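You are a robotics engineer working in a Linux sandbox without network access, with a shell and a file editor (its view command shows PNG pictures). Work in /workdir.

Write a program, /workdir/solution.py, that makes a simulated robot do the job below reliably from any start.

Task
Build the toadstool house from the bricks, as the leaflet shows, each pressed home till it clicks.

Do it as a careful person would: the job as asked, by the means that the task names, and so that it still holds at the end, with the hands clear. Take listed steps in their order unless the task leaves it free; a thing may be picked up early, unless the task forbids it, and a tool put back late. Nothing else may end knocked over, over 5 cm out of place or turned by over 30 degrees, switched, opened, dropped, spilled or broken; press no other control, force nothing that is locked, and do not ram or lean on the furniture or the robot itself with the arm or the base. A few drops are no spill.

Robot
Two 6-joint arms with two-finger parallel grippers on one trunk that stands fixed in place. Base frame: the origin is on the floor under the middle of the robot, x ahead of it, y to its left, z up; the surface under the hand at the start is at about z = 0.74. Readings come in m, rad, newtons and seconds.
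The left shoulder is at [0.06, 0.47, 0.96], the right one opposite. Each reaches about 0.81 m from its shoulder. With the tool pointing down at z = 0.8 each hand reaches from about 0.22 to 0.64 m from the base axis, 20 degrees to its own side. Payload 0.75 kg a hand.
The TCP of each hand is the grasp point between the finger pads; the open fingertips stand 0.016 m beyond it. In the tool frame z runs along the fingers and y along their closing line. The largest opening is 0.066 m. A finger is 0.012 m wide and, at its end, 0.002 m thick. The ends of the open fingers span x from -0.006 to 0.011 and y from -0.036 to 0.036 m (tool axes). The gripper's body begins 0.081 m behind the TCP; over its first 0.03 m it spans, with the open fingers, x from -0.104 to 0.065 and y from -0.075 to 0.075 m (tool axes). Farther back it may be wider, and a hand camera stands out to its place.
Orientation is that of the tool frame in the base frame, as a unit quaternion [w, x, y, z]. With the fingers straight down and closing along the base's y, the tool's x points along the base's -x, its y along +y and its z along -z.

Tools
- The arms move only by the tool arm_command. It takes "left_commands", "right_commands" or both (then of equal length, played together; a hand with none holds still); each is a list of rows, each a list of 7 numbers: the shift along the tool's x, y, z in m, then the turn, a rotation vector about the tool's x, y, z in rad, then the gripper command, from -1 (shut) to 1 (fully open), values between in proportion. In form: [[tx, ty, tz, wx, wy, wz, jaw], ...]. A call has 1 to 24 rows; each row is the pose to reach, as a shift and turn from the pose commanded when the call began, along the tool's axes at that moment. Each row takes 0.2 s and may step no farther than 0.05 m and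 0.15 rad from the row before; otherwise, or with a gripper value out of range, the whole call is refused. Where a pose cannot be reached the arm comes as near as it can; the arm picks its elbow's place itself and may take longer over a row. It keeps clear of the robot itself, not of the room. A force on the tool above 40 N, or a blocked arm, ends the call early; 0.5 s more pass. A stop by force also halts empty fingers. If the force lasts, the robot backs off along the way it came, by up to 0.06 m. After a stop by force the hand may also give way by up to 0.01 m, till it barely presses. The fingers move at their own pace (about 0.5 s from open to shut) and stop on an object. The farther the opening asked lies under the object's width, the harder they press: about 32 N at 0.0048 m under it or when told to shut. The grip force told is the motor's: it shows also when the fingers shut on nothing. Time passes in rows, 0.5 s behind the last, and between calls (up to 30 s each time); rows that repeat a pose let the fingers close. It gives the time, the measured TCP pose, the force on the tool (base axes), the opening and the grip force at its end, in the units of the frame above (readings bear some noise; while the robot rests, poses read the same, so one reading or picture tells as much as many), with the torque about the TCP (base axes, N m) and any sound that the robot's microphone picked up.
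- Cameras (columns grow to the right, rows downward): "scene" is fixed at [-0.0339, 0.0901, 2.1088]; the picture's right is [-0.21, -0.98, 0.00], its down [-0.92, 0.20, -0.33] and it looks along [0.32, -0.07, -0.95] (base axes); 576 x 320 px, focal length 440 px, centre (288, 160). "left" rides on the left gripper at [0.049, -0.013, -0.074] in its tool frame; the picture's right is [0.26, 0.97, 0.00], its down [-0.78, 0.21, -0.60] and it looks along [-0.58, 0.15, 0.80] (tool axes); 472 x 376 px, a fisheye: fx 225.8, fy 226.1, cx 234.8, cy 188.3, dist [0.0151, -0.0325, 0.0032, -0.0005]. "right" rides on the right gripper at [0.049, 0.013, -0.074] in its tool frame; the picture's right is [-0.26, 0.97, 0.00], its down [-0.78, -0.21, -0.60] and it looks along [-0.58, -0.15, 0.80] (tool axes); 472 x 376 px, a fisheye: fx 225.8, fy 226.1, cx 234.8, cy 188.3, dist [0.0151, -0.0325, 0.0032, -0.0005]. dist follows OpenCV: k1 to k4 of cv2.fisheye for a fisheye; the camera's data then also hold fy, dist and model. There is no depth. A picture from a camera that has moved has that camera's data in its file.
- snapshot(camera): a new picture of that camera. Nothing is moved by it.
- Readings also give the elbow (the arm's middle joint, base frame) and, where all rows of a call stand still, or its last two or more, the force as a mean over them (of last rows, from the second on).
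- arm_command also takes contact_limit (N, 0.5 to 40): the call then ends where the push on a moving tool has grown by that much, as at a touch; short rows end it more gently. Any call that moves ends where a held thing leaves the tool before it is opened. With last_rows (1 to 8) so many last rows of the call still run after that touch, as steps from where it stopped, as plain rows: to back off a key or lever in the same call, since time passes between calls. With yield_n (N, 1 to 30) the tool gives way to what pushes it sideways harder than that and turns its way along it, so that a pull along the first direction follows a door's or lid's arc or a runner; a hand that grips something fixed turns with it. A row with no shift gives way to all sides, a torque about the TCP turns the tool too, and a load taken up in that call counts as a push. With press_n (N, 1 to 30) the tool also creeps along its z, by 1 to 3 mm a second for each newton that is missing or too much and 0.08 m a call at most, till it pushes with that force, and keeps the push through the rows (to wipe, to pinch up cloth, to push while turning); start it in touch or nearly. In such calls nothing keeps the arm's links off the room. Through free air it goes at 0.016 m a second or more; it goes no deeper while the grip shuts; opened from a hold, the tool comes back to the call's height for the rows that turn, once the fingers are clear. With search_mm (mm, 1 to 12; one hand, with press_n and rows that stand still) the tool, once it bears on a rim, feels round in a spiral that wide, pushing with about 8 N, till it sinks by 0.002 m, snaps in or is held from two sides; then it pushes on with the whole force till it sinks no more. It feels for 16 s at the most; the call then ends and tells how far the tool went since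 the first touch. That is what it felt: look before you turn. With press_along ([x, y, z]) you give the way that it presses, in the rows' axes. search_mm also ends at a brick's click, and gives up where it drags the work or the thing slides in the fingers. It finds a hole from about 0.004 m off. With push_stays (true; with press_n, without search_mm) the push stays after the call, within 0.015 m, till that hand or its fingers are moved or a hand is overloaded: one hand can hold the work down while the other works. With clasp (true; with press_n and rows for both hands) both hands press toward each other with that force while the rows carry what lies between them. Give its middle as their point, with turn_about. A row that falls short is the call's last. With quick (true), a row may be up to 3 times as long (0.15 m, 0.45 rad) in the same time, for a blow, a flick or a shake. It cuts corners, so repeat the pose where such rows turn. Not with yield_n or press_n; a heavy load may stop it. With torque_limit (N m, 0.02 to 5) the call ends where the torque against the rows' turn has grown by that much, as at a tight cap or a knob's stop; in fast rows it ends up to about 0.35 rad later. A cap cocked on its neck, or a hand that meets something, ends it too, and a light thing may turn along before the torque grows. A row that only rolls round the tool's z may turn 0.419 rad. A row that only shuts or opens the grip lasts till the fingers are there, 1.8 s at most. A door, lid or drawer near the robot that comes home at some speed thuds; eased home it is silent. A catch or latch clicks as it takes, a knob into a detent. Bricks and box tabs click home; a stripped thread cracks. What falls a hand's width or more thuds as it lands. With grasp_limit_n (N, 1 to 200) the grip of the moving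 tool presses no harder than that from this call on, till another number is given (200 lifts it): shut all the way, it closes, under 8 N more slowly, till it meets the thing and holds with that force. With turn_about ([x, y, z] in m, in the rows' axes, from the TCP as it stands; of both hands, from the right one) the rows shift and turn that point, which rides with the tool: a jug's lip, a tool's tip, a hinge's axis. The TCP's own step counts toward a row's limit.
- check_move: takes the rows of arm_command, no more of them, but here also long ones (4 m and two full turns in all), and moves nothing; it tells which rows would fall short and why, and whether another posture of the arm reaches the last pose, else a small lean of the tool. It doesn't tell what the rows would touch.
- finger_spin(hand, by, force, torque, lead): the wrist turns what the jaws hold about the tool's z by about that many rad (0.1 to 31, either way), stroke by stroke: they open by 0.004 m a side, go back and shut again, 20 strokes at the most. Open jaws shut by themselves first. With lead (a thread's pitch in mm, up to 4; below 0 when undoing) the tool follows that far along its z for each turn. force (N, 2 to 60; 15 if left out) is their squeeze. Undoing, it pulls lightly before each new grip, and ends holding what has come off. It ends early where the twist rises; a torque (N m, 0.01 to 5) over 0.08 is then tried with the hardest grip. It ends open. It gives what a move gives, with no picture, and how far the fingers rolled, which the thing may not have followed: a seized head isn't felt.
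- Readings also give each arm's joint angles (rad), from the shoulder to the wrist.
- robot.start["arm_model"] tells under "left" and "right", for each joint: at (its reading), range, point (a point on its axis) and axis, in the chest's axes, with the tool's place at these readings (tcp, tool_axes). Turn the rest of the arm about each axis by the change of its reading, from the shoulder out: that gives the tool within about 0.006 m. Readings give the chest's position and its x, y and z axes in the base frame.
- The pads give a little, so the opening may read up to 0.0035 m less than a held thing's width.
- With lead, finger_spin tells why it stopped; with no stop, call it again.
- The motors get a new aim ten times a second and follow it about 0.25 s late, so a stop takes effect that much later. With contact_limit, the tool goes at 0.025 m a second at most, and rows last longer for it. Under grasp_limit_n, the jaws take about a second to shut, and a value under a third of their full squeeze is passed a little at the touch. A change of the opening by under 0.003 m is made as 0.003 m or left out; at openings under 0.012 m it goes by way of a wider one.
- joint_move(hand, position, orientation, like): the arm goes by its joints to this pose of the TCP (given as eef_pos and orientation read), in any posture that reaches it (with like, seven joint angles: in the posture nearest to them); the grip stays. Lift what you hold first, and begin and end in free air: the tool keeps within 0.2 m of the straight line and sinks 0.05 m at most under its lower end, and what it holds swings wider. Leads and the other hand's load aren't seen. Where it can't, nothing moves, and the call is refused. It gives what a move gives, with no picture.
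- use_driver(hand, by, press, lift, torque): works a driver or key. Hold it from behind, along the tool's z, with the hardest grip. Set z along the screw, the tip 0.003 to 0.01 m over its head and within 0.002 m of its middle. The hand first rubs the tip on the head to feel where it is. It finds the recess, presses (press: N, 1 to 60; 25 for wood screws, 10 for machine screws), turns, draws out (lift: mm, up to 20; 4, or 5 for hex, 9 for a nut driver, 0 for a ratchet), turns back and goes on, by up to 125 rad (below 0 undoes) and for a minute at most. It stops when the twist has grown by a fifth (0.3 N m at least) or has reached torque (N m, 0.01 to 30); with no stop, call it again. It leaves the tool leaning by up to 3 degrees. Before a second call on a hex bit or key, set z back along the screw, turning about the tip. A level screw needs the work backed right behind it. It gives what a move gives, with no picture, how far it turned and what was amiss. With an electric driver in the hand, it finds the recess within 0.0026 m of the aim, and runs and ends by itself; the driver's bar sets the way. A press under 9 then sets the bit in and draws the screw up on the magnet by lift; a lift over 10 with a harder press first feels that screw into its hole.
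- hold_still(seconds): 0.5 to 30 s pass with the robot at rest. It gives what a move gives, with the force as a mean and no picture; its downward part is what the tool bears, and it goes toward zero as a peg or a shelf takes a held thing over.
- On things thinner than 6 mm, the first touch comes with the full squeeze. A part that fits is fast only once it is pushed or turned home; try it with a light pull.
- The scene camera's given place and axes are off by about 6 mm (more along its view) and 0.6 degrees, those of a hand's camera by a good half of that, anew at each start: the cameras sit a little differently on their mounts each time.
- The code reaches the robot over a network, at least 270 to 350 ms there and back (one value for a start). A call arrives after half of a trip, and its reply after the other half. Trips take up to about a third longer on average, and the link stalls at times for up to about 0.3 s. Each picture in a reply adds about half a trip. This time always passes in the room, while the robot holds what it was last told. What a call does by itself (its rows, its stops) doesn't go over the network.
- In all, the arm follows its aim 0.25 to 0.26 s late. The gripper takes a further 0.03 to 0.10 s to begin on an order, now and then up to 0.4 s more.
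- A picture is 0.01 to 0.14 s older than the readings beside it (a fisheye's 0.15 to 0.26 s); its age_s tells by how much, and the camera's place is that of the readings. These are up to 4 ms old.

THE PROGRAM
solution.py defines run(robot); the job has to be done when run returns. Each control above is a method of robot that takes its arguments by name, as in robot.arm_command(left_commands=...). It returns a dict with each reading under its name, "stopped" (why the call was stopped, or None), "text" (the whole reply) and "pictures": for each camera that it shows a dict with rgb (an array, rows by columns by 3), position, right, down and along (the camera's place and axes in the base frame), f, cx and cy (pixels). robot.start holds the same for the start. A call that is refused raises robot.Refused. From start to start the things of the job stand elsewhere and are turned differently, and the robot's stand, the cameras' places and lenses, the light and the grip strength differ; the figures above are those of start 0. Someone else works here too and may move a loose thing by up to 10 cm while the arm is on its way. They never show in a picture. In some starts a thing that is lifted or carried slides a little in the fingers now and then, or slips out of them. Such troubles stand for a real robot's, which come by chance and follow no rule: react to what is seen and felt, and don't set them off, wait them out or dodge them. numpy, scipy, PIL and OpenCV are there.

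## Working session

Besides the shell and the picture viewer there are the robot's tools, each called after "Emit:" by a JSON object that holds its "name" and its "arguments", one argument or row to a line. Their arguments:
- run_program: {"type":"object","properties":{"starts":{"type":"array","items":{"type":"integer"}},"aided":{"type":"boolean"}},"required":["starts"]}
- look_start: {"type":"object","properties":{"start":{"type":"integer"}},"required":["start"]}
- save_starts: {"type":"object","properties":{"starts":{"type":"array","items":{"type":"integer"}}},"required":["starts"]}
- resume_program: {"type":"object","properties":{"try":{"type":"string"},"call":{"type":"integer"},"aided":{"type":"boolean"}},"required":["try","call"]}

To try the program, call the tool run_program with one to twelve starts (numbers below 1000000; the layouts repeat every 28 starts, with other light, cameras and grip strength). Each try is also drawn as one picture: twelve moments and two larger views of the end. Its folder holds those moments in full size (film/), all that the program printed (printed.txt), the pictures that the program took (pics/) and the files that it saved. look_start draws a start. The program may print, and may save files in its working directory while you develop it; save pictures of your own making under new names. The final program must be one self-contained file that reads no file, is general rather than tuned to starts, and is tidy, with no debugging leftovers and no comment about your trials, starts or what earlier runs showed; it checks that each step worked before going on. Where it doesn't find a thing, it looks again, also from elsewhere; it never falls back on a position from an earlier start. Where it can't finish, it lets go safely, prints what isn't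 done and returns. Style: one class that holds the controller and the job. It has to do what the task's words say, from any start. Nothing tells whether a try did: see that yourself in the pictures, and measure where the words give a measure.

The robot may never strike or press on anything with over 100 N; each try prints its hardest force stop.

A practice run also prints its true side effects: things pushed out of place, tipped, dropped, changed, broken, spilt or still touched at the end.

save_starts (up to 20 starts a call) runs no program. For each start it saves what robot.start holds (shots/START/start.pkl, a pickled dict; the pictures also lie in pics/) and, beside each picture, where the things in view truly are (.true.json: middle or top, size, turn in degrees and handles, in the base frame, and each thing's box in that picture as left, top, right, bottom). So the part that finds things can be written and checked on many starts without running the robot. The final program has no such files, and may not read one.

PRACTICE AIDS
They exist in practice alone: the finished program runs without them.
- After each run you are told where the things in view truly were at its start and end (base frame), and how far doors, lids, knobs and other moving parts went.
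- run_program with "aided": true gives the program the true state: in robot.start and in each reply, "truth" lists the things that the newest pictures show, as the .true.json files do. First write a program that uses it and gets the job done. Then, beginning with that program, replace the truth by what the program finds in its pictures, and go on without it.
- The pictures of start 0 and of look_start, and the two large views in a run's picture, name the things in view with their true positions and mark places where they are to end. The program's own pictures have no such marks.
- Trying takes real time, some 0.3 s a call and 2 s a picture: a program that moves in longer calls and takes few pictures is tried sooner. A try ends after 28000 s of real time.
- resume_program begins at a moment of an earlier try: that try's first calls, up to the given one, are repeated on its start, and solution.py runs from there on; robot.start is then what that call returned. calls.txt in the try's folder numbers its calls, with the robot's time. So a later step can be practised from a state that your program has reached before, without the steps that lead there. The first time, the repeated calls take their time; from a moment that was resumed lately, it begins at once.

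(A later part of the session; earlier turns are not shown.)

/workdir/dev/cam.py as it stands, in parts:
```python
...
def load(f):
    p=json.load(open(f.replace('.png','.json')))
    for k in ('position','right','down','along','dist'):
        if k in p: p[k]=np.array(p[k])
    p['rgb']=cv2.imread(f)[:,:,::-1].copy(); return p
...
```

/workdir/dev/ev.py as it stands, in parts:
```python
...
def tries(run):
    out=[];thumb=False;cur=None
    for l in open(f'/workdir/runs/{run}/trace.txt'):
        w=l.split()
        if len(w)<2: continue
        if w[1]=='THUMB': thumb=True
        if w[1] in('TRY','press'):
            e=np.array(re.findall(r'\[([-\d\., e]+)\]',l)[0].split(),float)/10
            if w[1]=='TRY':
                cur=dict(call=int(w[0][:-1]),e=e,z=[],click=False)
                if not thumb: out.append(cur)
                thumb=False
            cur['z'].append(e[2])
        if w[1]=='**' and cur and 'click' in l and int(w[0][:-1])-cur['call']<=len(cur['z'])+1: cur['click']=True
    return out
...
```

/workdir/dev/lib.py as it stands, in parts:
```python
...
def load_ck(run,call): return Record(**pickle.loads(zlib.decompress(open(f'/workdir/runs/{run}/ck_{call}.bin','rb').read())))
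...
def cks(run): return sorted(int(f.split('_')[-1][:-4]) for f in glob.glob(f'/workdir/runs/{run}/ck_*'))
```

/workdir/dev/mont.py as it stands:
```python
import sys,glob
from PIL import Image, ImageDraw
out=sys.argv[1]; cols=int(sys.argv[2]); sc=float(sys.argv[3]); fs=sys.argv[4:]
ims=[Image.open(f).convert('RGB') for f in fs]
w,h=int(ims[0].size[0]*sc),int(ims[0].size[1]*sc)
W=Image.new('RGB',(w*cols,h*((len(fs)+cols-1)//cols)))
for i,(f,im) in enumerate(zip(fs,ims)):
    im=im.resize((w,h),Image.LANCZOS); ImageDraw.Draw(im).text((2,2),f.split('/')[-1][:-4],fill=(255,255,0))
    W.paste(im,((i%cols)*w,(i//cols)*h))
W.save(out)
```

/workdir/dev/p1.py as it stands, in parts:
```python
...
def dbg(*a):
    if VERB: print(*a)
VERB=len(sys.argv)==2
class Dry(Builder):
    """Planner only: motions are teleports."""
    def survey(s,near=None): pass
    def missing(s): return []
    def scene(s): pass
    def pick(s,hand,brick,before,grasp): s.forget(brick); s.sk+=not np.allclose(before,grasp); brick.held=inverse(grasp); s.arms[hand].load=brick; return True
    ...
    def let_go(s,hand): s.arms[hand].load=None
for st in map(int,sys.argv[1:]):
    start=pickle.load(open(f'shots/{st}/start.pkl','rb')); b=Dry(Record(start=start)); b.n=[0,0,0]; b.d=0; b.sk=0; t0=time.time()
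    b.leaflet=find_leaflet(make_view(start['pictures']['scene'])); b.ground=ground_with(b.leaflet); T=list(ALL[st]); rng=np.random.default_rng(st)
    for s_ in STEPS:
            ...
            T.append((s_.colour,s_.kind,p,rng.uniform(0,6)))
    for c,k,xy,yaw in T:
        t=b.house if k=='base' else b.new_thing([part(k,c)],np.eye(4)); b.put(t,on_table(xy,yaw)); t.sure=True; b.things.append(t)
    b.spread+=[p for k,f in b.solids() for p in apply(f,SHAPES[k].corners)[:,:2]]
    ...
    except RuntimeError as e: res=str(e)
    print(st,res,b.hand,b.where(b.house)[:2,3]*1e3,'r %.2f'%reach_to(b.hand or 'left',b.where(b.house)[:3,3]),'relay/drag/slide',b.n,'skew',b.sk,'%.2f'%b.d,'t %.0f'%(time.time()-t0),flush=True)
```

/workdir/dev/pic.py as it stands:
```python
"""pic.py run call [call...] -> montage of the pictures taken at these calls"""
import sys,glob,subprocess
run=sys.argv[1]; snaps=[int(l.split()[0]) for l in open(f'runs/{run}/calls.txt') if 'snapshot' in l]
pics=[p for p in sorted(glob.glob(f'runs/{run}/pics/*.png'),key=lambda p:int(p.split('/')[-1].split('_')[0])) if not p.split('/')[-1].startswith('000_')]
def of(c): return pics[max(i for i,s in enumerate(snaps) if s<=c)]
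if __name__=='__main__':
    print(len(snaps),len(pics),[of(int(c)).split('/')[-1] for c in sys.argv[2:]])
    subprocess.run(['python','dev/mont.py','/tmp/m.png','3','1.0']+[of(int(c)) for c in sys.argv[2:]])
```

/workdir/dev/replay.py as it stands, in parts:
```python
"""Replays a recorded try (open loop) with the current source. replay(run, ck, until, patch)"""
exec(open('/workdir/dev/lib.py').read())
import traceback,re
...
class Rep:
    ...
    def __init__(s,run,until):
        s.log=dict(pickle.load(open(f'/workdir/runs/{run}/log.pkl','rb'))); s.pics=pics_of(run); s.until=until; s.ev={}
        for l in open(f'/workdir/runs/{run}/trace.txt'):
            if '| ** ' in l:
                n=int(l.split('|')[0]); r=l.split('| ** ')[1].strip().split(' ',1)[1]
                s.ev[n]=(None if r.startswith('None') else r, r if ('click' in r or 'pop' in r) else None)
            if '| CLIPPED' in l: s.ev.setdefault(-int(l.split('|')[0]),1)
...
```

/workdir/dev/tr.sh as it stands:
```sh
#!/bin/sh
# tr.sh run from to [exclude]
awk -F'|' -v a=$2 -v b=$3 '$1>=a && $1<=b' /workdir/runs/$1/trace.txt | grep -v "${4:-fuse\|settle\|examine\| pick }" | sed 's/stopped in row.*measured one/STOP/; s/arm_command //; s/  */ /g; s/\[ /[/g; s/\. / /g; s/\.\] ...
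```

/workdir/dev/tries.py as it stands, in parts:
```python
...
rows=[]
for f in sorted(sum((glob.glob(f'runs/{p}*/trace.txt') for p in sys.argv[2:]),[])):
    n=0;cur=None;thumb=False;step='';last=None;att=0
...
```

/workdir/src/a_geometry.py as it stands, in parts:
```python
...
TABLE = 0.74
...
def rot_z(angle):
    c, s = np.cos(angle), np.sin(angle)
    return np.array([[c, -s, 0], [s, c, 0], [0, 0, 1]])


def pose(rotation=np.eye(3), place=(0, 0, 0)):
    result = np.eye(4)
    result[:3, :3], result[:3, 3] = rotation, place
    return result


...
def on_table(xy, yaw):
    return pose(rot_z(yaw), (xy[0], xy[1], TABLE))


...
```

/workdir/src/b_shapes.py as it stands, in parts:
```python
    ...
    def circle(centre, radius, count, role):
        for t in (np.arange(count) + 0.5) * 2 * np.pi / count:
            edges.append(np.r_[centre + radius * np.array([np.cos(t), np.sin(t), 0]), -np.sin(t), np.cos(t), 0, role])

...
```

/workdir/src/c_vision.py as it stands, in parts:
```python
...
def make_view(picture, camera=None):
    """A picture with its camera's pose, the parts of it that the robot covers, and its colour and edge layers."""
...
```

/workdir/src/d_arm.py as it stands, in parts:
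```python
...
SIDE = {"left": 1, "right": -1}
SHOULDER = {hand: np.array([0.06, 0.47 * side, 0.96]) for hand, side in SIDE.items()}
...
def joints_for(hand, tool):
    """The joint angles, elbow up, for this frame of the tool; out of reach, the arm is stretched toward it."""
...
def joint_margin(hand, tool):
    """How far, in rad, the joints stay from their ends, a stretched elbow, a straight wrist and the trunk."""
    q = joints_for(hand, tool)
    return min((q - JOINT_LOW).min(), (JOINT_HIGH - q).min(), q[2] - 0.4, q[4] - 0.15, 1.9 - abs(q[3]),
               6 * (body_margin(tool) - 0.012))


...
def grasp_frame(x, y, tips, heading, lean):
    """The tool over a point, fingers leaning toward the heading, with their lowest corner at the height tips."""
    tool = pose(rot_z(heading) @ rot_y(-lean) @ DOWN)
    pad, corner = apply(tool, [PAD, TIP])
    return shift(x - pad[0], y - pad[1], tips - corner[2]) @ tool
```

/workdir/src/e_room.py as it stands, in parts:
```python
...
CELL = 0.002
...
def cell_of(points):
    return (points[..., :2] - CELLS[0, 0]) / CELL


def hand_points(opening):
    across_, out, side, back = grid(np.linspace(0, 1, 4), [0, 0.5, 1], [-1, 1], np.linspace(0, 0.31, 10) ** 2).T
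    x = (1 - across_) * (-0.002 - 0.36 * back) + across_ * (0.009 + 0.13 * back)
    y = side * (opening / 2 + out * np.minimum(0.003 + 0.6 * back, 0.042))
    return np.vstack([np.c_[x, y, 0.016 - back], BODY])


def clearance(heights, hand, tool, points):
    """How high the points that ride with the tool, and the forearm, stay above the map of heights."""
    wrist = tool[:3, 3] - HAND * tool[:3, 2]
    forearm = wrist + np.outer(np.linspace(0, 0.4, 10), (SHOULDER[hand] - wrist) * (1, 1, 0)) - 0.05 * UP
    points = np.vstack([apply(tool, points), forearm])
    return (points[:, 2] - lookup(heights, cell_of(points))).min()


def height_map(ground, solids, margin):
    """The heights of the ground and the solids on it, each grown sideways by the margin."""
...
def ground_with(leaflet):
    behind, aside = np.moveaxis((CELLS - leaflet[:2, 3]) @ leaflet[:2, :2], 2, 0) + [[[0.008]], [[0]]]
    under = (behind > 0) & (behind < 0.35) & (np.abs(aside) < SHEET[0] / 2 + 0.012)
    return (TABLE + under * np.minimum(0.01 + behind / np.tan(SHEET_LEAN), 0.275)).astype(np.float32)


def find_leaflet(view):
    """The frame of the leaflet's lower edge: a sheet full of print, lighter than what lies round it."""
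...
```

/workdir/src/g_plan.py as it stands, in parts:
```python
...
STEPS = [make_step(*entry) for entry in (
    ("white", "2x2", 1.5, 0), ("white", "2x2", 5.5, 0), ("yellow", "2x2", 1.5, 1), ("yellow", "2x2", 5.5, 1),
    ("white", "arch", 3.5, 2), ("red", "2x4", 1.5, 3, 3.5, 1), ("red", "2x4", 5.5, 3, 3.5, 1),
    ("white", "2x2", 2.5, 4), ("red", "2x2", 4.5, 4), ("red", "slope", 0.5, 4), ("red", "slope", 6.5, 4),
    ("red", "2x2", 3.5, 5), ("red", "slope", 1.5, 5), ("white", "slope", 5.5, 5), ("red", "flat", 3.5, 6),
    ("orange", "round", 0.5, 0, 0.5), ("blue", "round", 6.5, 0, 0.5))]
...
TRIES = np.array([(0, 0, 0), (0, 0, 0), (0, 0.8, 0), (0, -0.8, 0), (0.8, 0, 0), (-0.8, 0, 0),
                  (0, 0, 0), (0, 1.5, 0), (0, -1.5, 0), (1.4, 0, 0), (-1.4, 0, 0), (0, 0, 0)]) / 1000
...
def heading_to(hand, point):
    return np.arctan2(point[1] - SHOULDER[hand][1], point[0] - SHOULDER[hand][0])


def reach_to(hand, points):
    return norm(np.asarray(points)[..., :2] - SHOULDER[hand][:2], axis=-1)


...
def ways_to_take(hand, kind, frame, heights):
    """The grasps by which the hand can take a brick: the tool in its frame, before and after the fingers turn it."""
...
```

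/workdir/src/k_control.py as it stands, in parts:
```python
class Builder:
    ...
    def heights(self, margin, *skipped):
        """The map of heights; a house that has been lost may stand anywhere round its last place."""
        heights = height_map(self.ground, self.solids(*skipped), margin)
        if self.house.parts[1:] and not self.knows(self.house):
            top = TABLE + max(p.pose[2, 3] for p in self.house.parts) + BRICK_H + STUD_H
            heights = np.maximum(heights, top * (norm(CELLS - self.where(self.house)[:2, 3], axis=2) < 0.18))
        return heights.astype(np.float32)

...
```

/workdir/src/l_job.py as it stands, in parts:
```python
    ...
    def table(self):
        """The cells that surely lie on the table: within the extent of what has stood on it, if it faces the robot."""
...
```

```bash
cd /workdir; export OMP_NUM_THREADS=1 OPENBLAS_NUM_THREADS=1; cat > dev/drift.py <<'E'
exec(open('/workdir/dev/lib.py').read())
import re
def nums(s): return [np.array(m.replace(',',' ').split(),float) for m in re.findall(r'\[([-\d\., e]+)\]',s)]
R=[]
for f in sorted(sum((glob.glob(f'runs/{p}*/trace.txt') for p in sys.argv[1:]),[])):
    run=f.split('/')[1]; C=cks(run); L=dict(pickle.load(open(f'runs/{run}/log.pkl','rb'))); thumb=False; cur=None
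    for l in open(f):
        w=l.split()
        if len(w)<2: continue
        n=int(w[0][:-1]) if w[0].endswith('|') else 0
        if w[1]=='STEP': k=int(w[2])-1; att=0; nxt=[c for c in C if c>n]; b=load_ck(run,nxt[0]) if nxt else None
        if w[1]=='FINAL': break
        if w[1]=='MISHAP': att=0
        if w[1]=='THUMB': thumb=True
        if w[1]=='settle': last=nums(l); ns=n
        if w[1]=='TRY':
            if not thumb and b is not None and b.hand and k<15 and (att<3 or run>='035'):
                H=on_table(b.state[b.house.slots[:2]],b.state[b.house.slots[2]])@STEPS[k].pose
                off=TRIES[att%12]*1e3 if run>='035' else np.zeros(3)
                e=nums(l)[0]/10; d=H[:2,:2]@(e[:2]-off[:2])+last[0][:2]; Rr=rot_z(heading_to(b.hand,H[:3,3]))[:2,:2]
                i0=max(i for i in L if i<=ns); q0=np.array(L[i0][b.hand][0]); q1=np.array(L[n][b.hand][0]); aim=np.array(L[n][b.hand][5])
                cur=dict(run=run,k=k,att=att,n=n,d=Rr.T@d,e=Rr.T@H[:2,:2]@e[:2],z=e[2],dq=np.delete(q1-q0,2)*(-SIDE[b.hand],1,1,-SIDE[b.hand],1,-SIDE[b.hand])*1e3,hand=b.hand,click=False,r=reach_to(b.hand,H[:3,3]),s=Rr.T@last[0][:2]); R.append(cur); att+=1
            else: cur=None
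            thumb=False
        if w[1]=='**' and cur and 'click' in l and n-cur['n']<8: cur['click']=True
pickle.dump(R,open('/tmp/drift.pkl','wb'))
np.set_printoptions(precision=2)
F=[r for r in R if r['z']>3.2]
print(len(R),len(F))
for hand in SIDE:
    d=np.array([r['d'] for r in F if r['hand']==hand]); print(hand,len(d),'drift radial/tang mean',d.mean(0),'sd',d.std(0),'dq',np.mean([r['dq'] for r in F if r['hand']==hand],0),np.std([r['dq'] for r in F if r['hand']==hand],0))
P=[(a['d'],b['d']) for a,b in zip(F,F[1:]) if a['run']==b['run'] and a['k']==b['k']]; P=np.array(P); print('same step',len(P),[np.corrcoef(P[:,0,i],P[:,1,i])[0,1].round(2) for i in (0,1)])
P=[(a['d'],b['d']) for a,b in zip(F,F[1:]) if a['run']==b['run'] and a['k']!=b['k']]; P=np.array(P); print('next step',len(P),[np.corrcoef(P[:,0,i],P[:,1,i])[0,1].round(2) for i in (0,1)])
for r in R:
    if r['run']=='035_start48' and r['k']==0: print(r['n'],r['s'],r['d'],r['e'],r['dq'].round(0),r['click'])
E
python dev/drift.py 031 032 033 035
```

```text
930 393
left 318 drift radial/tang mean [0.26 0.05] sd [0.58 0.23] dq [-0.03  4.62 -0.53  0.27 -0.94 -0.14] [0.53 3.73 2.23 1.26 3.07 1.25]
right 75 drift radial/tang mean [ 0.19 -0.03] sd [0.41 0.17] dq [ 0.01  3.68  0.03 -0.39 -1.07  0.03] [0.45 3.72 1.87 0.83 2.32 0.98]
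same step 105 [np.float64(-0.11), np.float64(0.13)]
next step 242 [np.float64(-0.01), np.float64(0.05)]
111 [0.1  0.26] [0.79 0.12] [ 0.68 -0.14] [-0.  5.  0.  1. -4. -0.] False
124 [-0.16  0.37] [ 1.17 -0.24] [ 1.33 -0.6 ] [-0. 12.  0.  2. -4. -4.] False
134 [-0.35  0.28] [-0.06  0.22] [-0.51 -0.17] [-0. 12.  0. -0.  0. -2.] False
146 [-0.36  0.06] [ 0.07 -0.45] [ 1.22 -0.41] [-0. 14.  0. -3. -2.  4.] False
156 [-0.22  0.01] [-0.93 -0.09] [-0.81  0.69] [-0. 11.  0. -0.  4. -0.] False
164 [-0.3   0.19] [ 0.38 -0.11] [ 0.79 -1.1 ] [-0. 13.  0. -0. -1. -2.] False
181 [0.82 0.37] [1.81 0.23] [ 0.99 -0.13] [-0. 11.  0.  3. -8. -5.] False
187 [ 0.13 -0.05] [ 0.31 -0.24] [-1.31 -0.38] [-0. 13.  0. -0. -2. -4.] False
200 [-0.32 -0.25] [0.67 0.18] [2.48 0.63] [ 2. 11. -1. -2. -1.  7.] False
207 [0.32 0.25] [0.14 0.47] [-0.37  1.61] [-0. 12.  0.  2. -2.  2.] False
215 [-0.04  0.09] [ 0.51 -0.05] [ 0.73 -1.53] [-0.  7.  0.  2. -1. -1.] False
226 [-0.09 -0.04] [ 0.81 -0.35] [ 0.9  -0.31] [-0. 12.  0. -4. -3. -0.] False
257 [-0.21  0.23] [-0.14  0.39] [0.07 0.16] [-0. 10.  0.  3. -2. -0.] True
```

```bash
cd /workdir; export OMP_NUM_THREADS=1 OPENBLAS_NUM_THREADS=1; W=200 dev/tr.sh 035_start80 241 285 'settle' | grep -v "fuse \(red\|orange\|blue\|white\)" | head -50; grep "examine green\|fuse green\|untracked green\|STUD" runs/035_start80/trace.txt | awk -F'|' '$1>263 && $1<400' | cut -c1-160;  python dev/pic.py 035_start80 243 254 263 268 270 272
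```

```text
241| BRING white arch [431.1 -69.1] left 0.54 0.0 [516 328] 1.65
246| pick [1 -0.1 -1 0.1 -0.3 0 ] [np.float64(0.0047), np.float64(0.0009)]
247| gripped 30.3
251| put [-0.9 -1.3 -0.9 -0.2 0.3 -0 ]
256| examine yellow [586.3 155.7] [('2x2', 106, 0.54, 0.87)]
258| pick [0.2 0.2 -0.6 -0.1 -0.1 0 ] [np.float64(0.0049), np.float64(0.0018)]
259| gripped 30.3
263| held [0.1 -0.1 -0.8 -0 0 0.1] match 0.72 0.72 0.72 tilted by [0.1 0 0 0.2 -0.4 0.1]
263| untracked green base [495.4 201.3] match 0.04 col -0.01 n 518
263| MISHAP the house isn't where it was 
265| untracked green base [495.4 201.3] match 0.05 col 0.01 n 590
265| HANGS 0.03210877943786837 0.03436188721946376 512
269| examine green [495 138.8] [('base', -378, 0.2, 0.48)]
269| examine yellow [534.5 116.2] [('2x2', 82, 0.51, 0.78)]
269| fuse yellow 2x2 [-0 0 0.1 0 0.5 0 ] chi 0.0 match 0.51 col 0.78 n 81
274| examine white [337.1 -100.1] [('slope', -55, 0.08, 0.1), ('2x2', -87, 0.08, 0.07), ('arch', -209, 0.1, 0.18)]
274| forget white slope
274| untracked white slope [414.8 97.2] match 0.54 col 0.03 n 131
274| examine white [414.8 97.2] [('2x2', 2, 0.32, 0.16), ('slope', -26, 0.19, 0.2), ('arch', -154, 0.08, 0.49)]
274| forget white slope
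274| examine white [501.2 18.3] [('slope', -30, 0.08, 0.3), ('2x2', -61, 0.06, 0.28), ('arch', -215, 0.05, 0.25)]
277| untracked red 2x4 [406.3 227.3] match 0.01 col 0.00 n 289
277| examine red [406.3 227.3] [('slope', -73, 0.01, 0.0), ('2x2', -103, 0.01, 0.0), ('2x4', -179, 0.03, 0.0), ('flat', -181, 0.01, 0.0)]
277| forget red 2x4
283| examine white [347.8 58.2] [('slope', -41, 0.24, 0.0), ('2x2', -59, 0.21, 0.0)]
283| examine white [409.1 97 ] [('slope', 63, 0.53, 0.56), ('2x2', 16, 0.34, 0.45)]
265| untracked green base [495.4 201.3] match 0.05 col 0.01 n 590
269| examine green [495.  138.8] [('base', -378, 0.2, 0.48)]
287| examine green [524.1 175.3] [('base', 486, 0.59, 0.94)]
287| fuse green base [ 0.  -0.   0.8  0.5  0.5  0. ] chi 0.9 match 0.59 col 0.94 n 1103
157 157 ['271_right.png', '284_left.png', '305_left.png', '309_scene.png', '311_left.png', '313_left.png']
```

View /tmp/m.png

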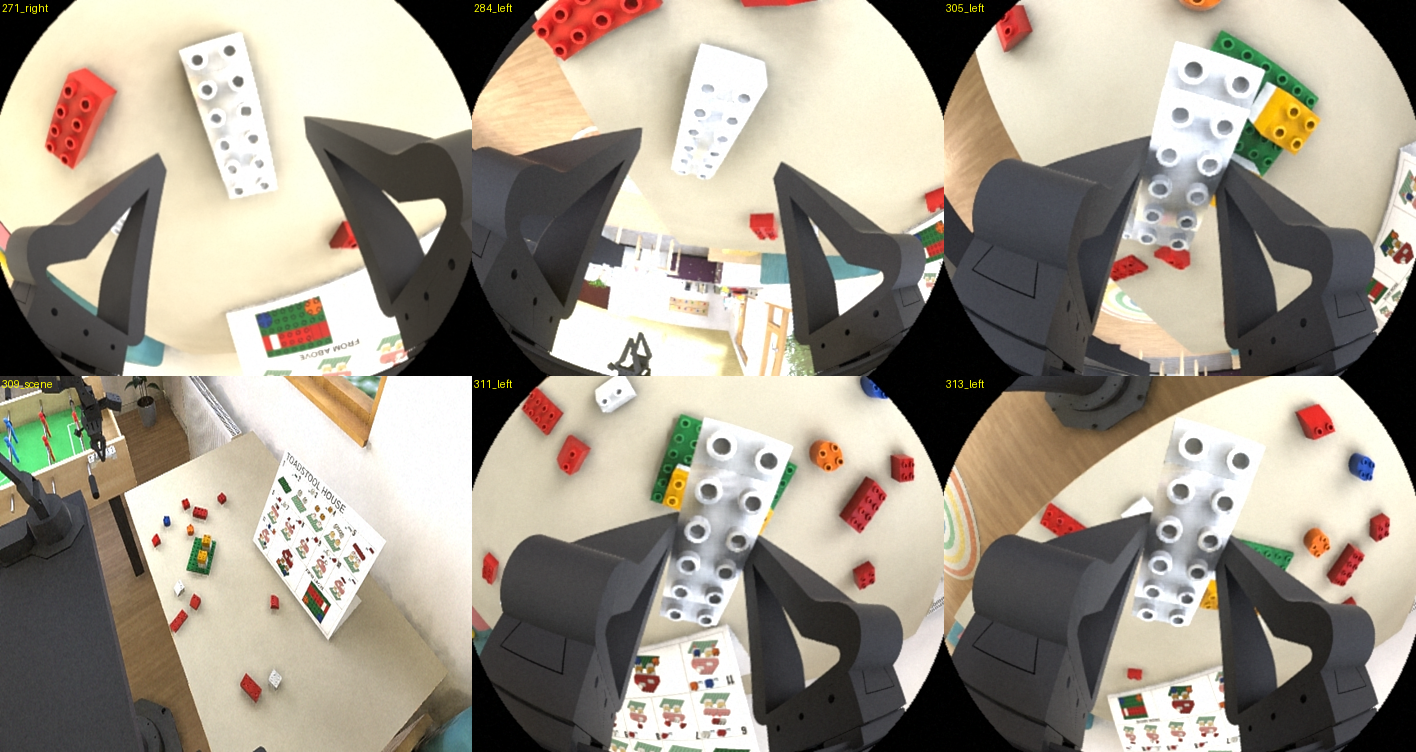

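```bash
cd /workdir; export OMP_NUM_THREADS=1 OPENBLAS_NUM_THREADS=1; W=150 dev/tr.sh 035_start80 214 258 'settle' | grep  "green\|BRING\|pick\|put\|2x4\|grip" | head -50; grep -n "red 2x4" runs/035_start80/trace.txt | awk -F'[:|]' '$2<218' | cut -c1-130 | tail -8;  grep snapshot runs/035_start80/calls.txt | awk '$1>200 && $1<260 {printf $1" "}'; python - <<'E'
import pickle,numpy as np
L=dict(pickle.load(open('/workdir/runs/035_start80/log.pkl','rb')))
for n in range(217,256):
    if n in L: v=L[n]['left']; print(n,v[1],v[3],v[4])
E
```

```text
217| fuse green base [-0.9 1.8 0.3 0.1 0.1 -0.5] chi 0.6 match 0.86 col 0.99 n 1029
217| BRING red 2x4 [465.7 269.9] left 0.85 1.4 [612 328] 2.5
219| fuse red 2x4 [-4.3 1.6 -0.2 -0.3 -0.2 -1.3] chi 44.0 match 0.59 col 1.00 n 269
221| pick [-0.9 1.6 -1.8 0.4 -0.2 -0 ] [np.float64(0.0044), np.float64(0.0009)]
222| gripped 30.900000000000002
226| put [0.8 1.1 0.6 0.5 0 0.1]
229| BRING white arch [567.4 -181.9] right 0.0 0.0 [432 -68] 2.8
232| fuse red 2x4 [-0.3 -1.2 -2.5 0.4 -0.4 0.1] chi 4.1 match 0.78 col 1.00 n 286
234| pick [0 0.7 -0.5 0 -0 0.1] [np.float64(0.0031), np.float64(0.0)]
235| gripped 30.3
238| put [-0.9 -1.1 -2.1 -0.1 0 0.1]
241| BRING white arch [431.1 -69.1] left 0.54 0.0 [516 328] 1.65
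246| pick [1 -0.1 -1 0.1 -0.3 0 ] [np.float64(0.0047), np.float64(0.0009)]
247| gripped 30.3
251| put [-0.9 -1.3 -0.9 -0.2 0.3 -0 ]
256| fuse red 2x4 [2.1 -2 -1.7 -0.1 -0.2 -2.8] chi 2.0 match 0.66 col 1.00 n 274
258| pick [0.2 0.2 -0.6 -0.1 -0.1 0 ] [np.float64(0.0049), np.float64(0.0018)]
32:21| fuse red 2x4 [ 0.9  2.3 -3.3  1.9  0.6 -0.2] chi 2.8 match 0.68 col 1.00 n 289
34:23| fuse red 2x4 [-0.1 -2.1 -2.6 -3.4 -2.1 -0.3] chi 9.9 match 0.78 col 1.00 n 293
64:36| fuse red 2x4 [ 0.  -0.  -1.9  0.5 -0.4 -0. ] chi 0.7 match 0.64 col 1.00 n 273
68:38| fuse red 2x4 [ 0.   0.  -2.  -0.   0.1  0. ] chi 0.4 match 0.63 col 1.00 n 274
72:40| fuse red 2x4 [ 0.   0.  -0.9 -0.7  0.3 -0. ] chi 0.6 match 0.83 col 0.99 n 273
96:62| fuse red 2x4 [-0.   0.  -0.1 -0.4 -0.   0. ] chi 0.1 match 0.85 col 1.00 n 292
108:76| fuse red 2x4 [-0.3 -0.9 -1.   0.   0.3 -0.2] chi 1.2 match 0.87 col 1.00 n 281
231:217| BRING red 2x4 [465.7 269.9] left 0.85 1.4 [612. 328.] 2.5
207 209 217 219 232 244 256 218 [0.4984, 0.3246, 0.7968] [-5.6, -0.5, 2.2] 0.066
220 [0.4908, 0.315, 0.7844] [2.6, 0.7, 2.8] 0.0561
221 [0.4863, 0.2972, 0.7671] [1.7, -0.2, 2.3] 0.0561
222 [0.486, 0.2968, 0.7669] [1.6, 1.2, 3.4] 0.0309
223 [0.4844, 0.2967, 0.7954] [6.3, 0.0, -4.9] 0.0309
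224 [0.4826, 0.2965, 0.8385] [7.1, -1.1, -5.2] 0.0309
225 [0.5972, 0.3583, 0.7754] [-5.7, 0.4, 5.0] 0.0309
226 [0.5976, 0.3584, 0.7654] [-6.5, 1.0, 6.5] 0.0309
227 [0.5962, 0.3583, 0.7637] [-0.1, -0.2, -1.7] 0.0347
228 [0.5969, 0.3601, 0.7719] [6.9, 0.3, -5.6] 0.0347
229 [0.5807, 0.3736, 0.796] [6.4, -1.0, -6.6] 0.0418
230 [0.3057, 0.4589, 1.0009] [6.4, 0.4, 0.9] 0.066
231 [0.3048, 0.4589, 1.0003] [5.0, 1.1, 0.0] 0.066
233 [0.3043, 0.4588, 1.0002] [4.8, 0.6, 0.3] 0.066
234 [0.3043, 0.4588, 1.0002] [4.1, 1.3, 0.3] 0.066
235 [0.3041, 0.4588, 1.0002] [3.9, 0.4, -0.9] 0.066
236 [0.304, 0.4587, 1.0002] [3.6, 0.6, -0.7] 0.066
237 [0.3038, 0.4587, 1.0004] [3.3, 0.4, -1.5] 0.066
238 [0.3038, 0.4587, 1.0005] [2.9, 0.1, 0.0] 0.066
239 [0.3037, 0.4587, 1.0005] [4.0, -0.1, -0.3] 0.066
240 [0.3036, 0.4587, 1.0006] [1.8, -0.1, -0.4] 0.066
241 [0.3036, 0.4586, 1.0006] [3.1, 0.4, -1.3] 0.066
242 [0.3034, 0.4586, 1.0009] [1.4, 1.1, -0.7] 0.066
243 [0.4399, -0.0514, 0.8054] [-9.0, 9.9, 2.0] 0.066
245 [0.4365, -0.0585, 0.7946] [-9.4, 12.0, 2.5] 0.0479
246 [0.4344, -0.0712, 0.7734] [-10.7, 12.9, 1.8] 0.0479
247 [0.4347, -0.0717, 0.7733] [-10.5, 11.0, 2.7] 0.0303
248 [0.4339, -0.0707, 0.7998] [8.6, -9.6, -4.6] 0.0303
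249 [0.4333, -0.0711, 0.8472] [1.6, -2.7, -3.6] 0.0303
250 [0.5083, 0.3264, 0.7737] [-0.8, 0.1, 2.2] 0.0303
251 [0.5107, 0.3255, 0.7629] [-5.9, 1.7, 4.9] 0.0303
252 [0.5106, 0.3255, 0.7628] [1.1, -0.8, -1.6] 0.0343
253 [0.5091, 0.3253, 0.7708] [4.8, -2.1, -5.9] 0.0343
254 [0.4954, 0.3222, 0.8006] [6.6, -2.9, -5.4] 0.0425
255 [0.5198, 0.3199, 0.8039] [-9.3, 1.6, 1.4] 0.066
```

```bash
cd /workdir; export OMP_NUM_THREADS=1 OPENBLAS_NUM_THREADS=1; cat dev/pic.py; W=150 dev/tr.sh 035_start80 76 216 'settle' | grep  "STEP\|BRING\|pick\|put\|2x4\|MIS" | head -50; python dev/pic.py 035_start80 177 185 207 217 219 244 256
```

```text
"""pic.py run call [call...] -> montage of the pictures taken at these calls"""
import sys,glob,subprocess
run=sys.argv[1]; snaps=[int(l.split()[0]) for l in open(f'runs/{run}/calls.txt') if 'snapshot' in l]
pics=[p for p in sorted(glob.glob(f'runs/{run}/pics/*.png'),key=lambda p:int(p.split('/')[-1].split('_')[0])) if not p.split('/')[-1].startswith('000_')]
def of(c): return pics[max(i for i,s in enumerate(snaps) if s<=c)]
if __name__=='__main__':
    print(len(snaps),len(pics),[of(int(c)).split('/')[-1] for c in sys.argv[2:]])
    subprocess.run(['python','dev/mont.py','/tmp/m.png','3','1.0']+[of(int(c)) for c in sys.argv[2:]])
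76| fuse red 2x4 [-0.3 -0.9 -1 0 0.3 -0.2] chi 1.2 match 0.87 col 1.00 n 281
78| pick [0.5 -0.3 -0.6 0 0 0 ] [np.float64(0.0017), np.float64(0.0)]
97| STEP 2 white 2x2 181.1 clicks 1 
97| BRING white 2x2 [620.3 -61.6] right 0.68 0.9 [372 148] 2.07
102| pick [-0.6 -0.7 -0.8 -0.3 0.1 0.2] [np.float64(0.0011), np.float64(0.0)]
107| put [0.9 -0.7 1.2 -0.1 -0.4 0.3]
115| pick [-0.7 1.3 -1.3 0 0.2 -0.1] [np.float64(0.0007), np.float64(-0.0001)]
137| STEP 3 yellow 2x2 253.1 clicks 2 
137| BRING yellow 2x2 [671 167.6] left 0.54 0.0 [600 328] 0.69
141| pick [1 -0.4 5.8 -0.4 -0.3 0.2] [np.float64(0.0014), np.float64(0.0)]
142| pick [3 -1.5 10.2 -0.6 -0.7 0.2] [np.float64(0.0014), np.float64(0.0)]
142| MISHAP the fingers don't get round the brick 
146| BRING yellow 2x2 [671.9 167.1] left 0.54 0.0 [600 328] 0.69
150| pick [0.9 -0.2 3.7 -0.4 -0.2 -0 ] [np.float64(0.0017), np.float64(0.0)]
151| pick [1.6 -0.5 6.6 -0.4 -0.3 0.1] [np.float64(0.0017), np.float64(0.0)]
152| pick [0.5 -1.1 2.1 -0.5 -0.2 -0.1] [np.float64(0.0017), np.float64(0.0)]
156| put [-0.6 1.2 -1.4 0.5 0.2 -0.2]
163| pick [-2.2 0.8 -3.7 0.1 0.6 -0.2] [np.float64(0.0034), np.float64(-0.0001)]
164| pick [2.8 -0.5 0.6 -0.1 -0.4 0.1] [np.float64(0.0034), np.float64(-0.0001)]
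183| STEP 4 yellow 2x2 326.0 clicks 3 
183| BRING yellow 2x2 [469.7 -54.5] left 0.54 0.0 [600 328] 0.8
188| pick [-0.4 0.8 -0.2 0.2 -0 -0 ] [np.float64(0.0027), np.float64(0.0002)]
193| put [-2.1 0.5 -2.9 0.1 0.6 0 ]
200| pick [-1.2 0.7 -3.1 0.1 0.4 -0.1] [np.float64(0.0047), np.float64(-0.0011)]
201| pick [-1.9 0.1 -3.7 0.1 0.4 -0.1] [np.float64(0.0047), np.float64(-0.0011)]
202| pick [-0.5 -0.1 1.2 0.1 0.1 -0.1] [np.float64(0.0047), np.float64(-0.0011)]
157 157 ['203_left.png', '217_left.png', '244_left.png', '254_left.png', '256_left.png', '284_left.png', '297_left.png']
```

View /tmp/m.png

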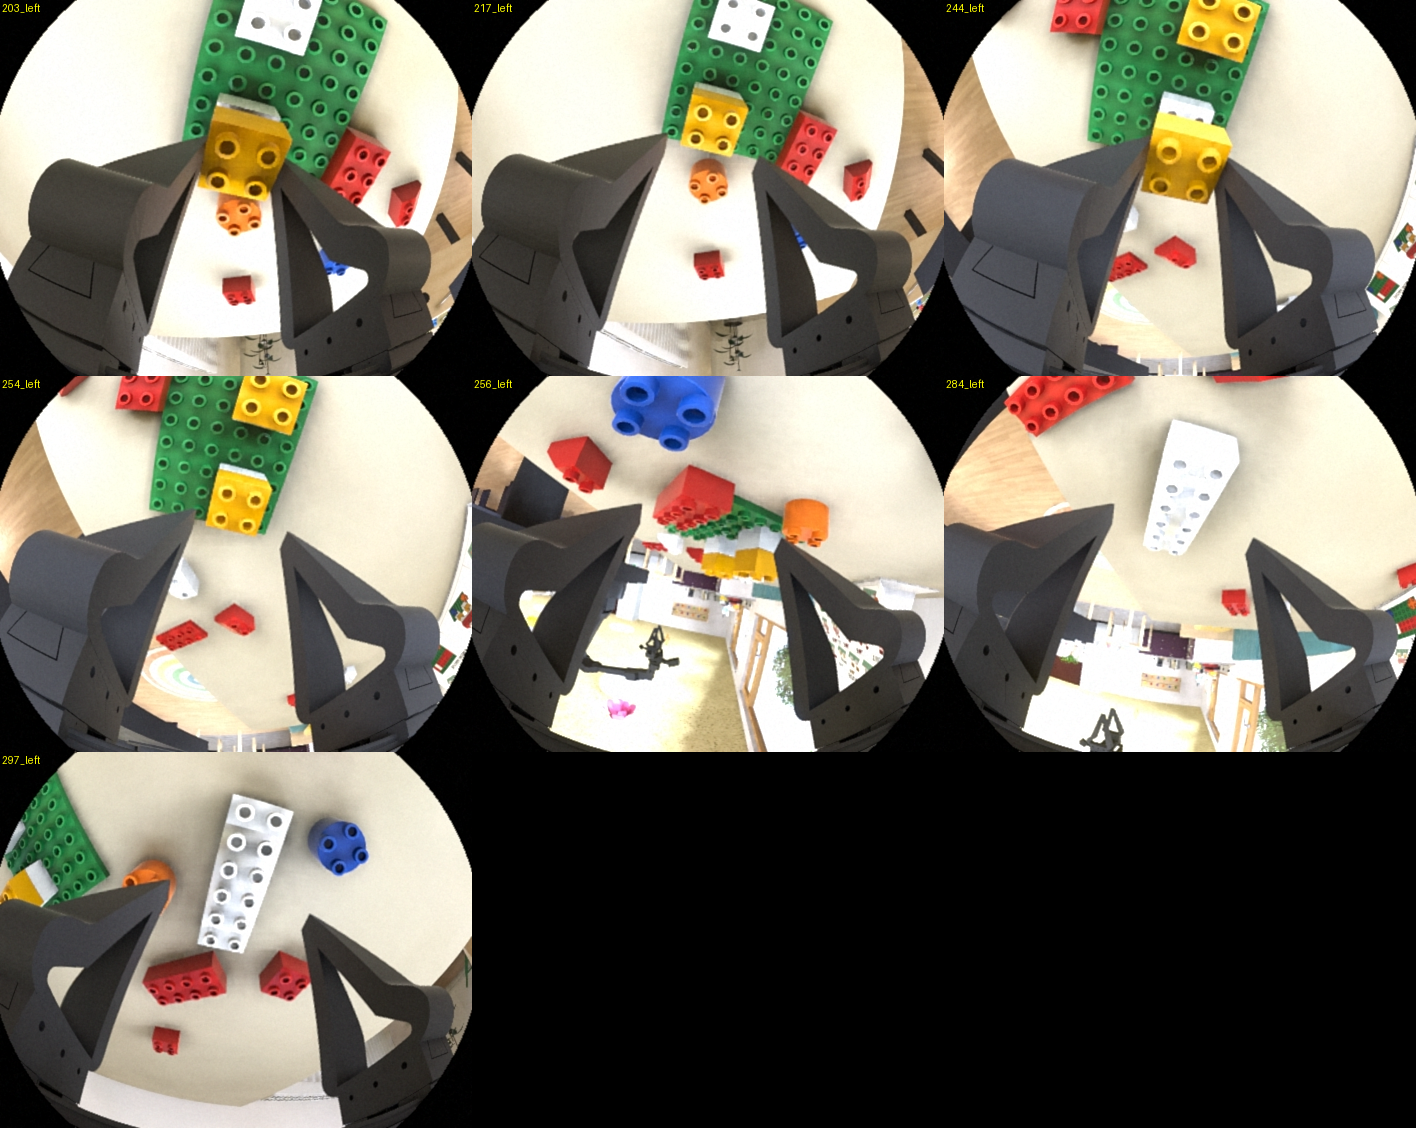

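```bash
cd /workdir; export OMP_NUM_THREADS=1 OPENBLAS_NUM_THREADS=1; cat > dev/p2.py <<'E'
"""p2.py layout:seed ... (noisy planner dry run; one argument = verbose)"""
src=open('/workdir/dev/p1.py').read().replace("for st in map(int,sys.argv[1:]):","for st,seed in [map(int,a.split(':')) for a in sys.argv[1:]]:").replace("default_rng(st)","default_rng(st+100*seed)")
src=src.replace("    for c,k,xy,yaw in T:\n","    off=rng.normal(0,0.012,2); T=[(c,k,np.array(xy)+off+rng.normal(0,0.002,2),yaw+rng.normal(0,0.03)) for c,k,xy,yaw in T]\n    for c,k,xy,yaw in T:\n").replace("print(st,res","print(st,seed,(off*1e3).round(),res")
src+='''
    if VERB:
        im=np.dstack([((b.heights(0)-TABLE)*4000).clip(0,255).astype(np.uint8)]*3); im[b.table()&(im[...,0]==0)]=(60,40,0)
        for h in SIDE:
            for r in (0.57,0.68,0.78): cv2.circle(im,tuple(cell_of(SHOULDER[h]).astype(int).tolist()),int(r/CELL),(0,200,0) if h==b.hand else (0,0,200),1)
        cv2.imwrite('/tmp/pl_%d_%d.png'%(st,seed),np.rot90(im[100:700,100:450])[:,::-1])
'''
exec(src)
E
(for a in 24:1 24:4 24:6 24:9; do python dev/p2.py $a | tail -4 | cut -c1-140; done > /tmp/o1 & for a in 18:4 18:9 18:10 24:11; do python dev/p2.py $a | tail -5 | cut -c1-140; done > /tmp/o2; wait); cat /tmp/o1 /tmp/o2; python dev/mont.py /tmp/m.png 3 1.0 /tmp/pl_24_{1,4,6,9,11}.png /tmp/pl_18_{4,9,10}.png
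```

```text
BRING red 2x2 [748.2 342.6] left 0.68 0.0 [528. 196.] 0.66
STEP red slope
BRING red slope [ 719.2 -122.3] drag
24 1 [11. 12.] the red slope can't be reached left [500. 340.] r 0.46 relay/drag/slide [12, 0, 1] skew 1 0.30 t 18
BRING red 2x2 [725.4 370.3] left 0.54 0.0 [588. 388.] 0.44
STEP red slope
BRING red slope [699.8 -91.4] drag
24 4 [-10.  43.] the red slope can't be reached left [500. 180.] r 0.53 relay/drag/slide [8, 0, 1] skew 1 0.11 t 4
STEP orange round
STEP blue round
BRING blue round [719.7 104.1] drag
24 6 [-3. -4.] the blue round can't be reached left [480. 320.] r 0.45 relay/drag/slide [11, 0, 1] skew 2 0.29 t 11
STEP red flat
STEP orange round
BRING orange round [688.2  18.7] drag
24 9 [ -6. -11.] the orange round can't be reached left [560. 280.] r 0.53 relay/drag/slide [12, 0, 1] skew 2 0.26 t 14
BRING red 2x4 [616.2  68.3] drag
DRAG left [616.2  68.3] [604.7  40.5] 0.5000183045705588
BRING red 2x4 [604.7  40.5] drag
DRAG left [604.7  40.5] [616.2  68.3] 0.5625158617966804
18 4 [23. 17.] the brick can't be fetched right [ 480. -160.] r 0.52 relay/drag/slide [8, 21, 1] skew 0 0.18 t 24
STEP orange round
BRING orange round [446.8 405.8] left 0.2 0.0 [396. -32.] 0.56
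STEP blue round
BRING blue round [732.9 251.2] drag
18 9 [15.  5.] the blue round can't be reached right [ 480. -160.] r 0.52 relay/drag/slide [16, 1, 1] skew 1 0.16 t 18
BRING white arch [540. -32.] right 0.38 0.0 [540. -32.] 2.59
BRING white arch [540. -32.] right 0.38 0.0 [540. -32.] 2.59
BRING white arch [540. -32.] right 0.38 0.0 [540. -32.] 2.59
BRING white arch [540. -32.] right 0.38 0.0 [540. -32.] 2.59
18 10 [15. -2.] the brick can't be fetched right [ 500. -180.] r 0.53 relay/drag/slide [26, 1, 1] skew 0 0.15 t 19
STEP red 2x2
BRING red 2x2 [583.8 395.6] left 0.2 0.0 [420. 376.] 0.2
STEP red slope
BRING red slope [ 719.9 -127. ] drag
24 11 [10.  4.] the red slope can't be reached left [560. 300.] r 0.53 relay/drag/slide [12, 0, 1] skew 2 0.26 t 20
```

View /tmp/m.png

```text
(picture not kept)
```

```bash
cd /workdir; export OMP_NUM_THREADS=1 OPENBLAS_NUM_THREADS=1; cat > /tmp/s24.py <<'E'
exec(open('/workdir/dev/lib.py').read())
start=pickle.load(open('/workdir/shots/24/start.pkl','rb')); ground=ground_with(find_leaflet(make_view(start['pictures']['scene'])))
flat=np.full_like(ground,TABLE)
for kind in ('slope','2x2','round','2x4','flat'):
  for name,H in (('leaf',height_map(ground,[],0.004)),('bare',flat)):
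    rows=[]
    for r in (0.70,0.72,0.74,0.76,0.78):
        p=SHOULDER['right'][:2]+r*np.array([0.888,0.46])
        rows.append(''.join(str(min(9,len(list(ways_to_take('right',kind,on_table(p,y),H))))) for y in np.arange(0,np.pi,np.pi/12)))
    print(kind,name,rows)
f=on_table((0.7192,-0.1223),np.radians(-35)); print(heading_to('right',f[:3,3]))
for lean in (0.68,0.85):
  for skew in (0,0.3,-0.3,0.5,-0.5):
    for quarter in range(4):
        t=f@pose(rot_z(quarter*np.pi/2))@grasp_frame(-0.007*(lean>0.8),0,0.001 if quarter%2 else 0.0075,skew,lean)
        if abs((np.radians(-35)+quarter*np.pi/2+skew-0.485+np.pi)%(2*np.pi)-np.pi)<0.7: print(lean,skew,quarter,np.round(joints_for('right',t),2).tolist(),round(joint_margin('right',t),2),round(clearance(ground,'right',t,hand_points(0.056)),4))
E
python /tmp/s24.py
```

```text
slope leaf ['999999999999', '899975699955', '233310122110', '000000000000', '000000000000']
slope bare ['999999999999', '899975699955', '233310122110', '000000000000', '000000000000']
2x2 leaf ['999999999999', '899975899975', '233310233310', '000000000000', '000000000000']
2x2 bare ['999999999999', '899975899975', '233310233310', '000000000000', '000000000000']
round leaf ['999999999999', '899975899975', '233310233310', '000000000000', '000000000000']
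round bare ['999999999999', '899975899975', '233310233310', '000000000000', '000000000000']
2x4 leaf ['999996000019', '999982000002', '489620000000', '022100000000', '000000000000']
2x4 bare ['999996000019', '999982000002', '489620000000', '022100000000', '000000000000']
flat leaf ['999996000009', '999971000002', '379620000000', '000000000000', '000000000000']
flat bare ['999996000009', '999971000002', '379620000000', '000000000000', '000000000000']
0.48537157826356625
0.68 0 1 [0.39, 1.38, 0.34, 0.45, 0.88, -0.76] -0.16 0.001
0.68 -0.3 1 [0.45, 1.38, 0.34, 0.19, 0.77, -0.3] -0.16 0.001
0.68 0.5 0 [0.6, 1.37, 0.34, -0.53, 0.96, 0.91] -0.14 0.0075
0.68 -0.5 1 [0.49, 1.38, 0.34, -0.03, 0.75, 0.05] -0.16 0.001
0.85 0 1 [0.36, 1.42, 0.34, 0.67, 0.75, -0.95] -0.2 0.001
0.85 -0.3 1 [0.43, 1.26, 0.66, 0.43, 0.41, -0.55] -0.04 0.001
0.85 0.5 0 [0.64, 1.41, 0.34, -0.74, 0.86, 1.09] -0.19 0.0075
0.85 -0.5 1 [0.49, 1.24, 0.71, -0.06, 0.34, 0.07] -0.02 0.001
```

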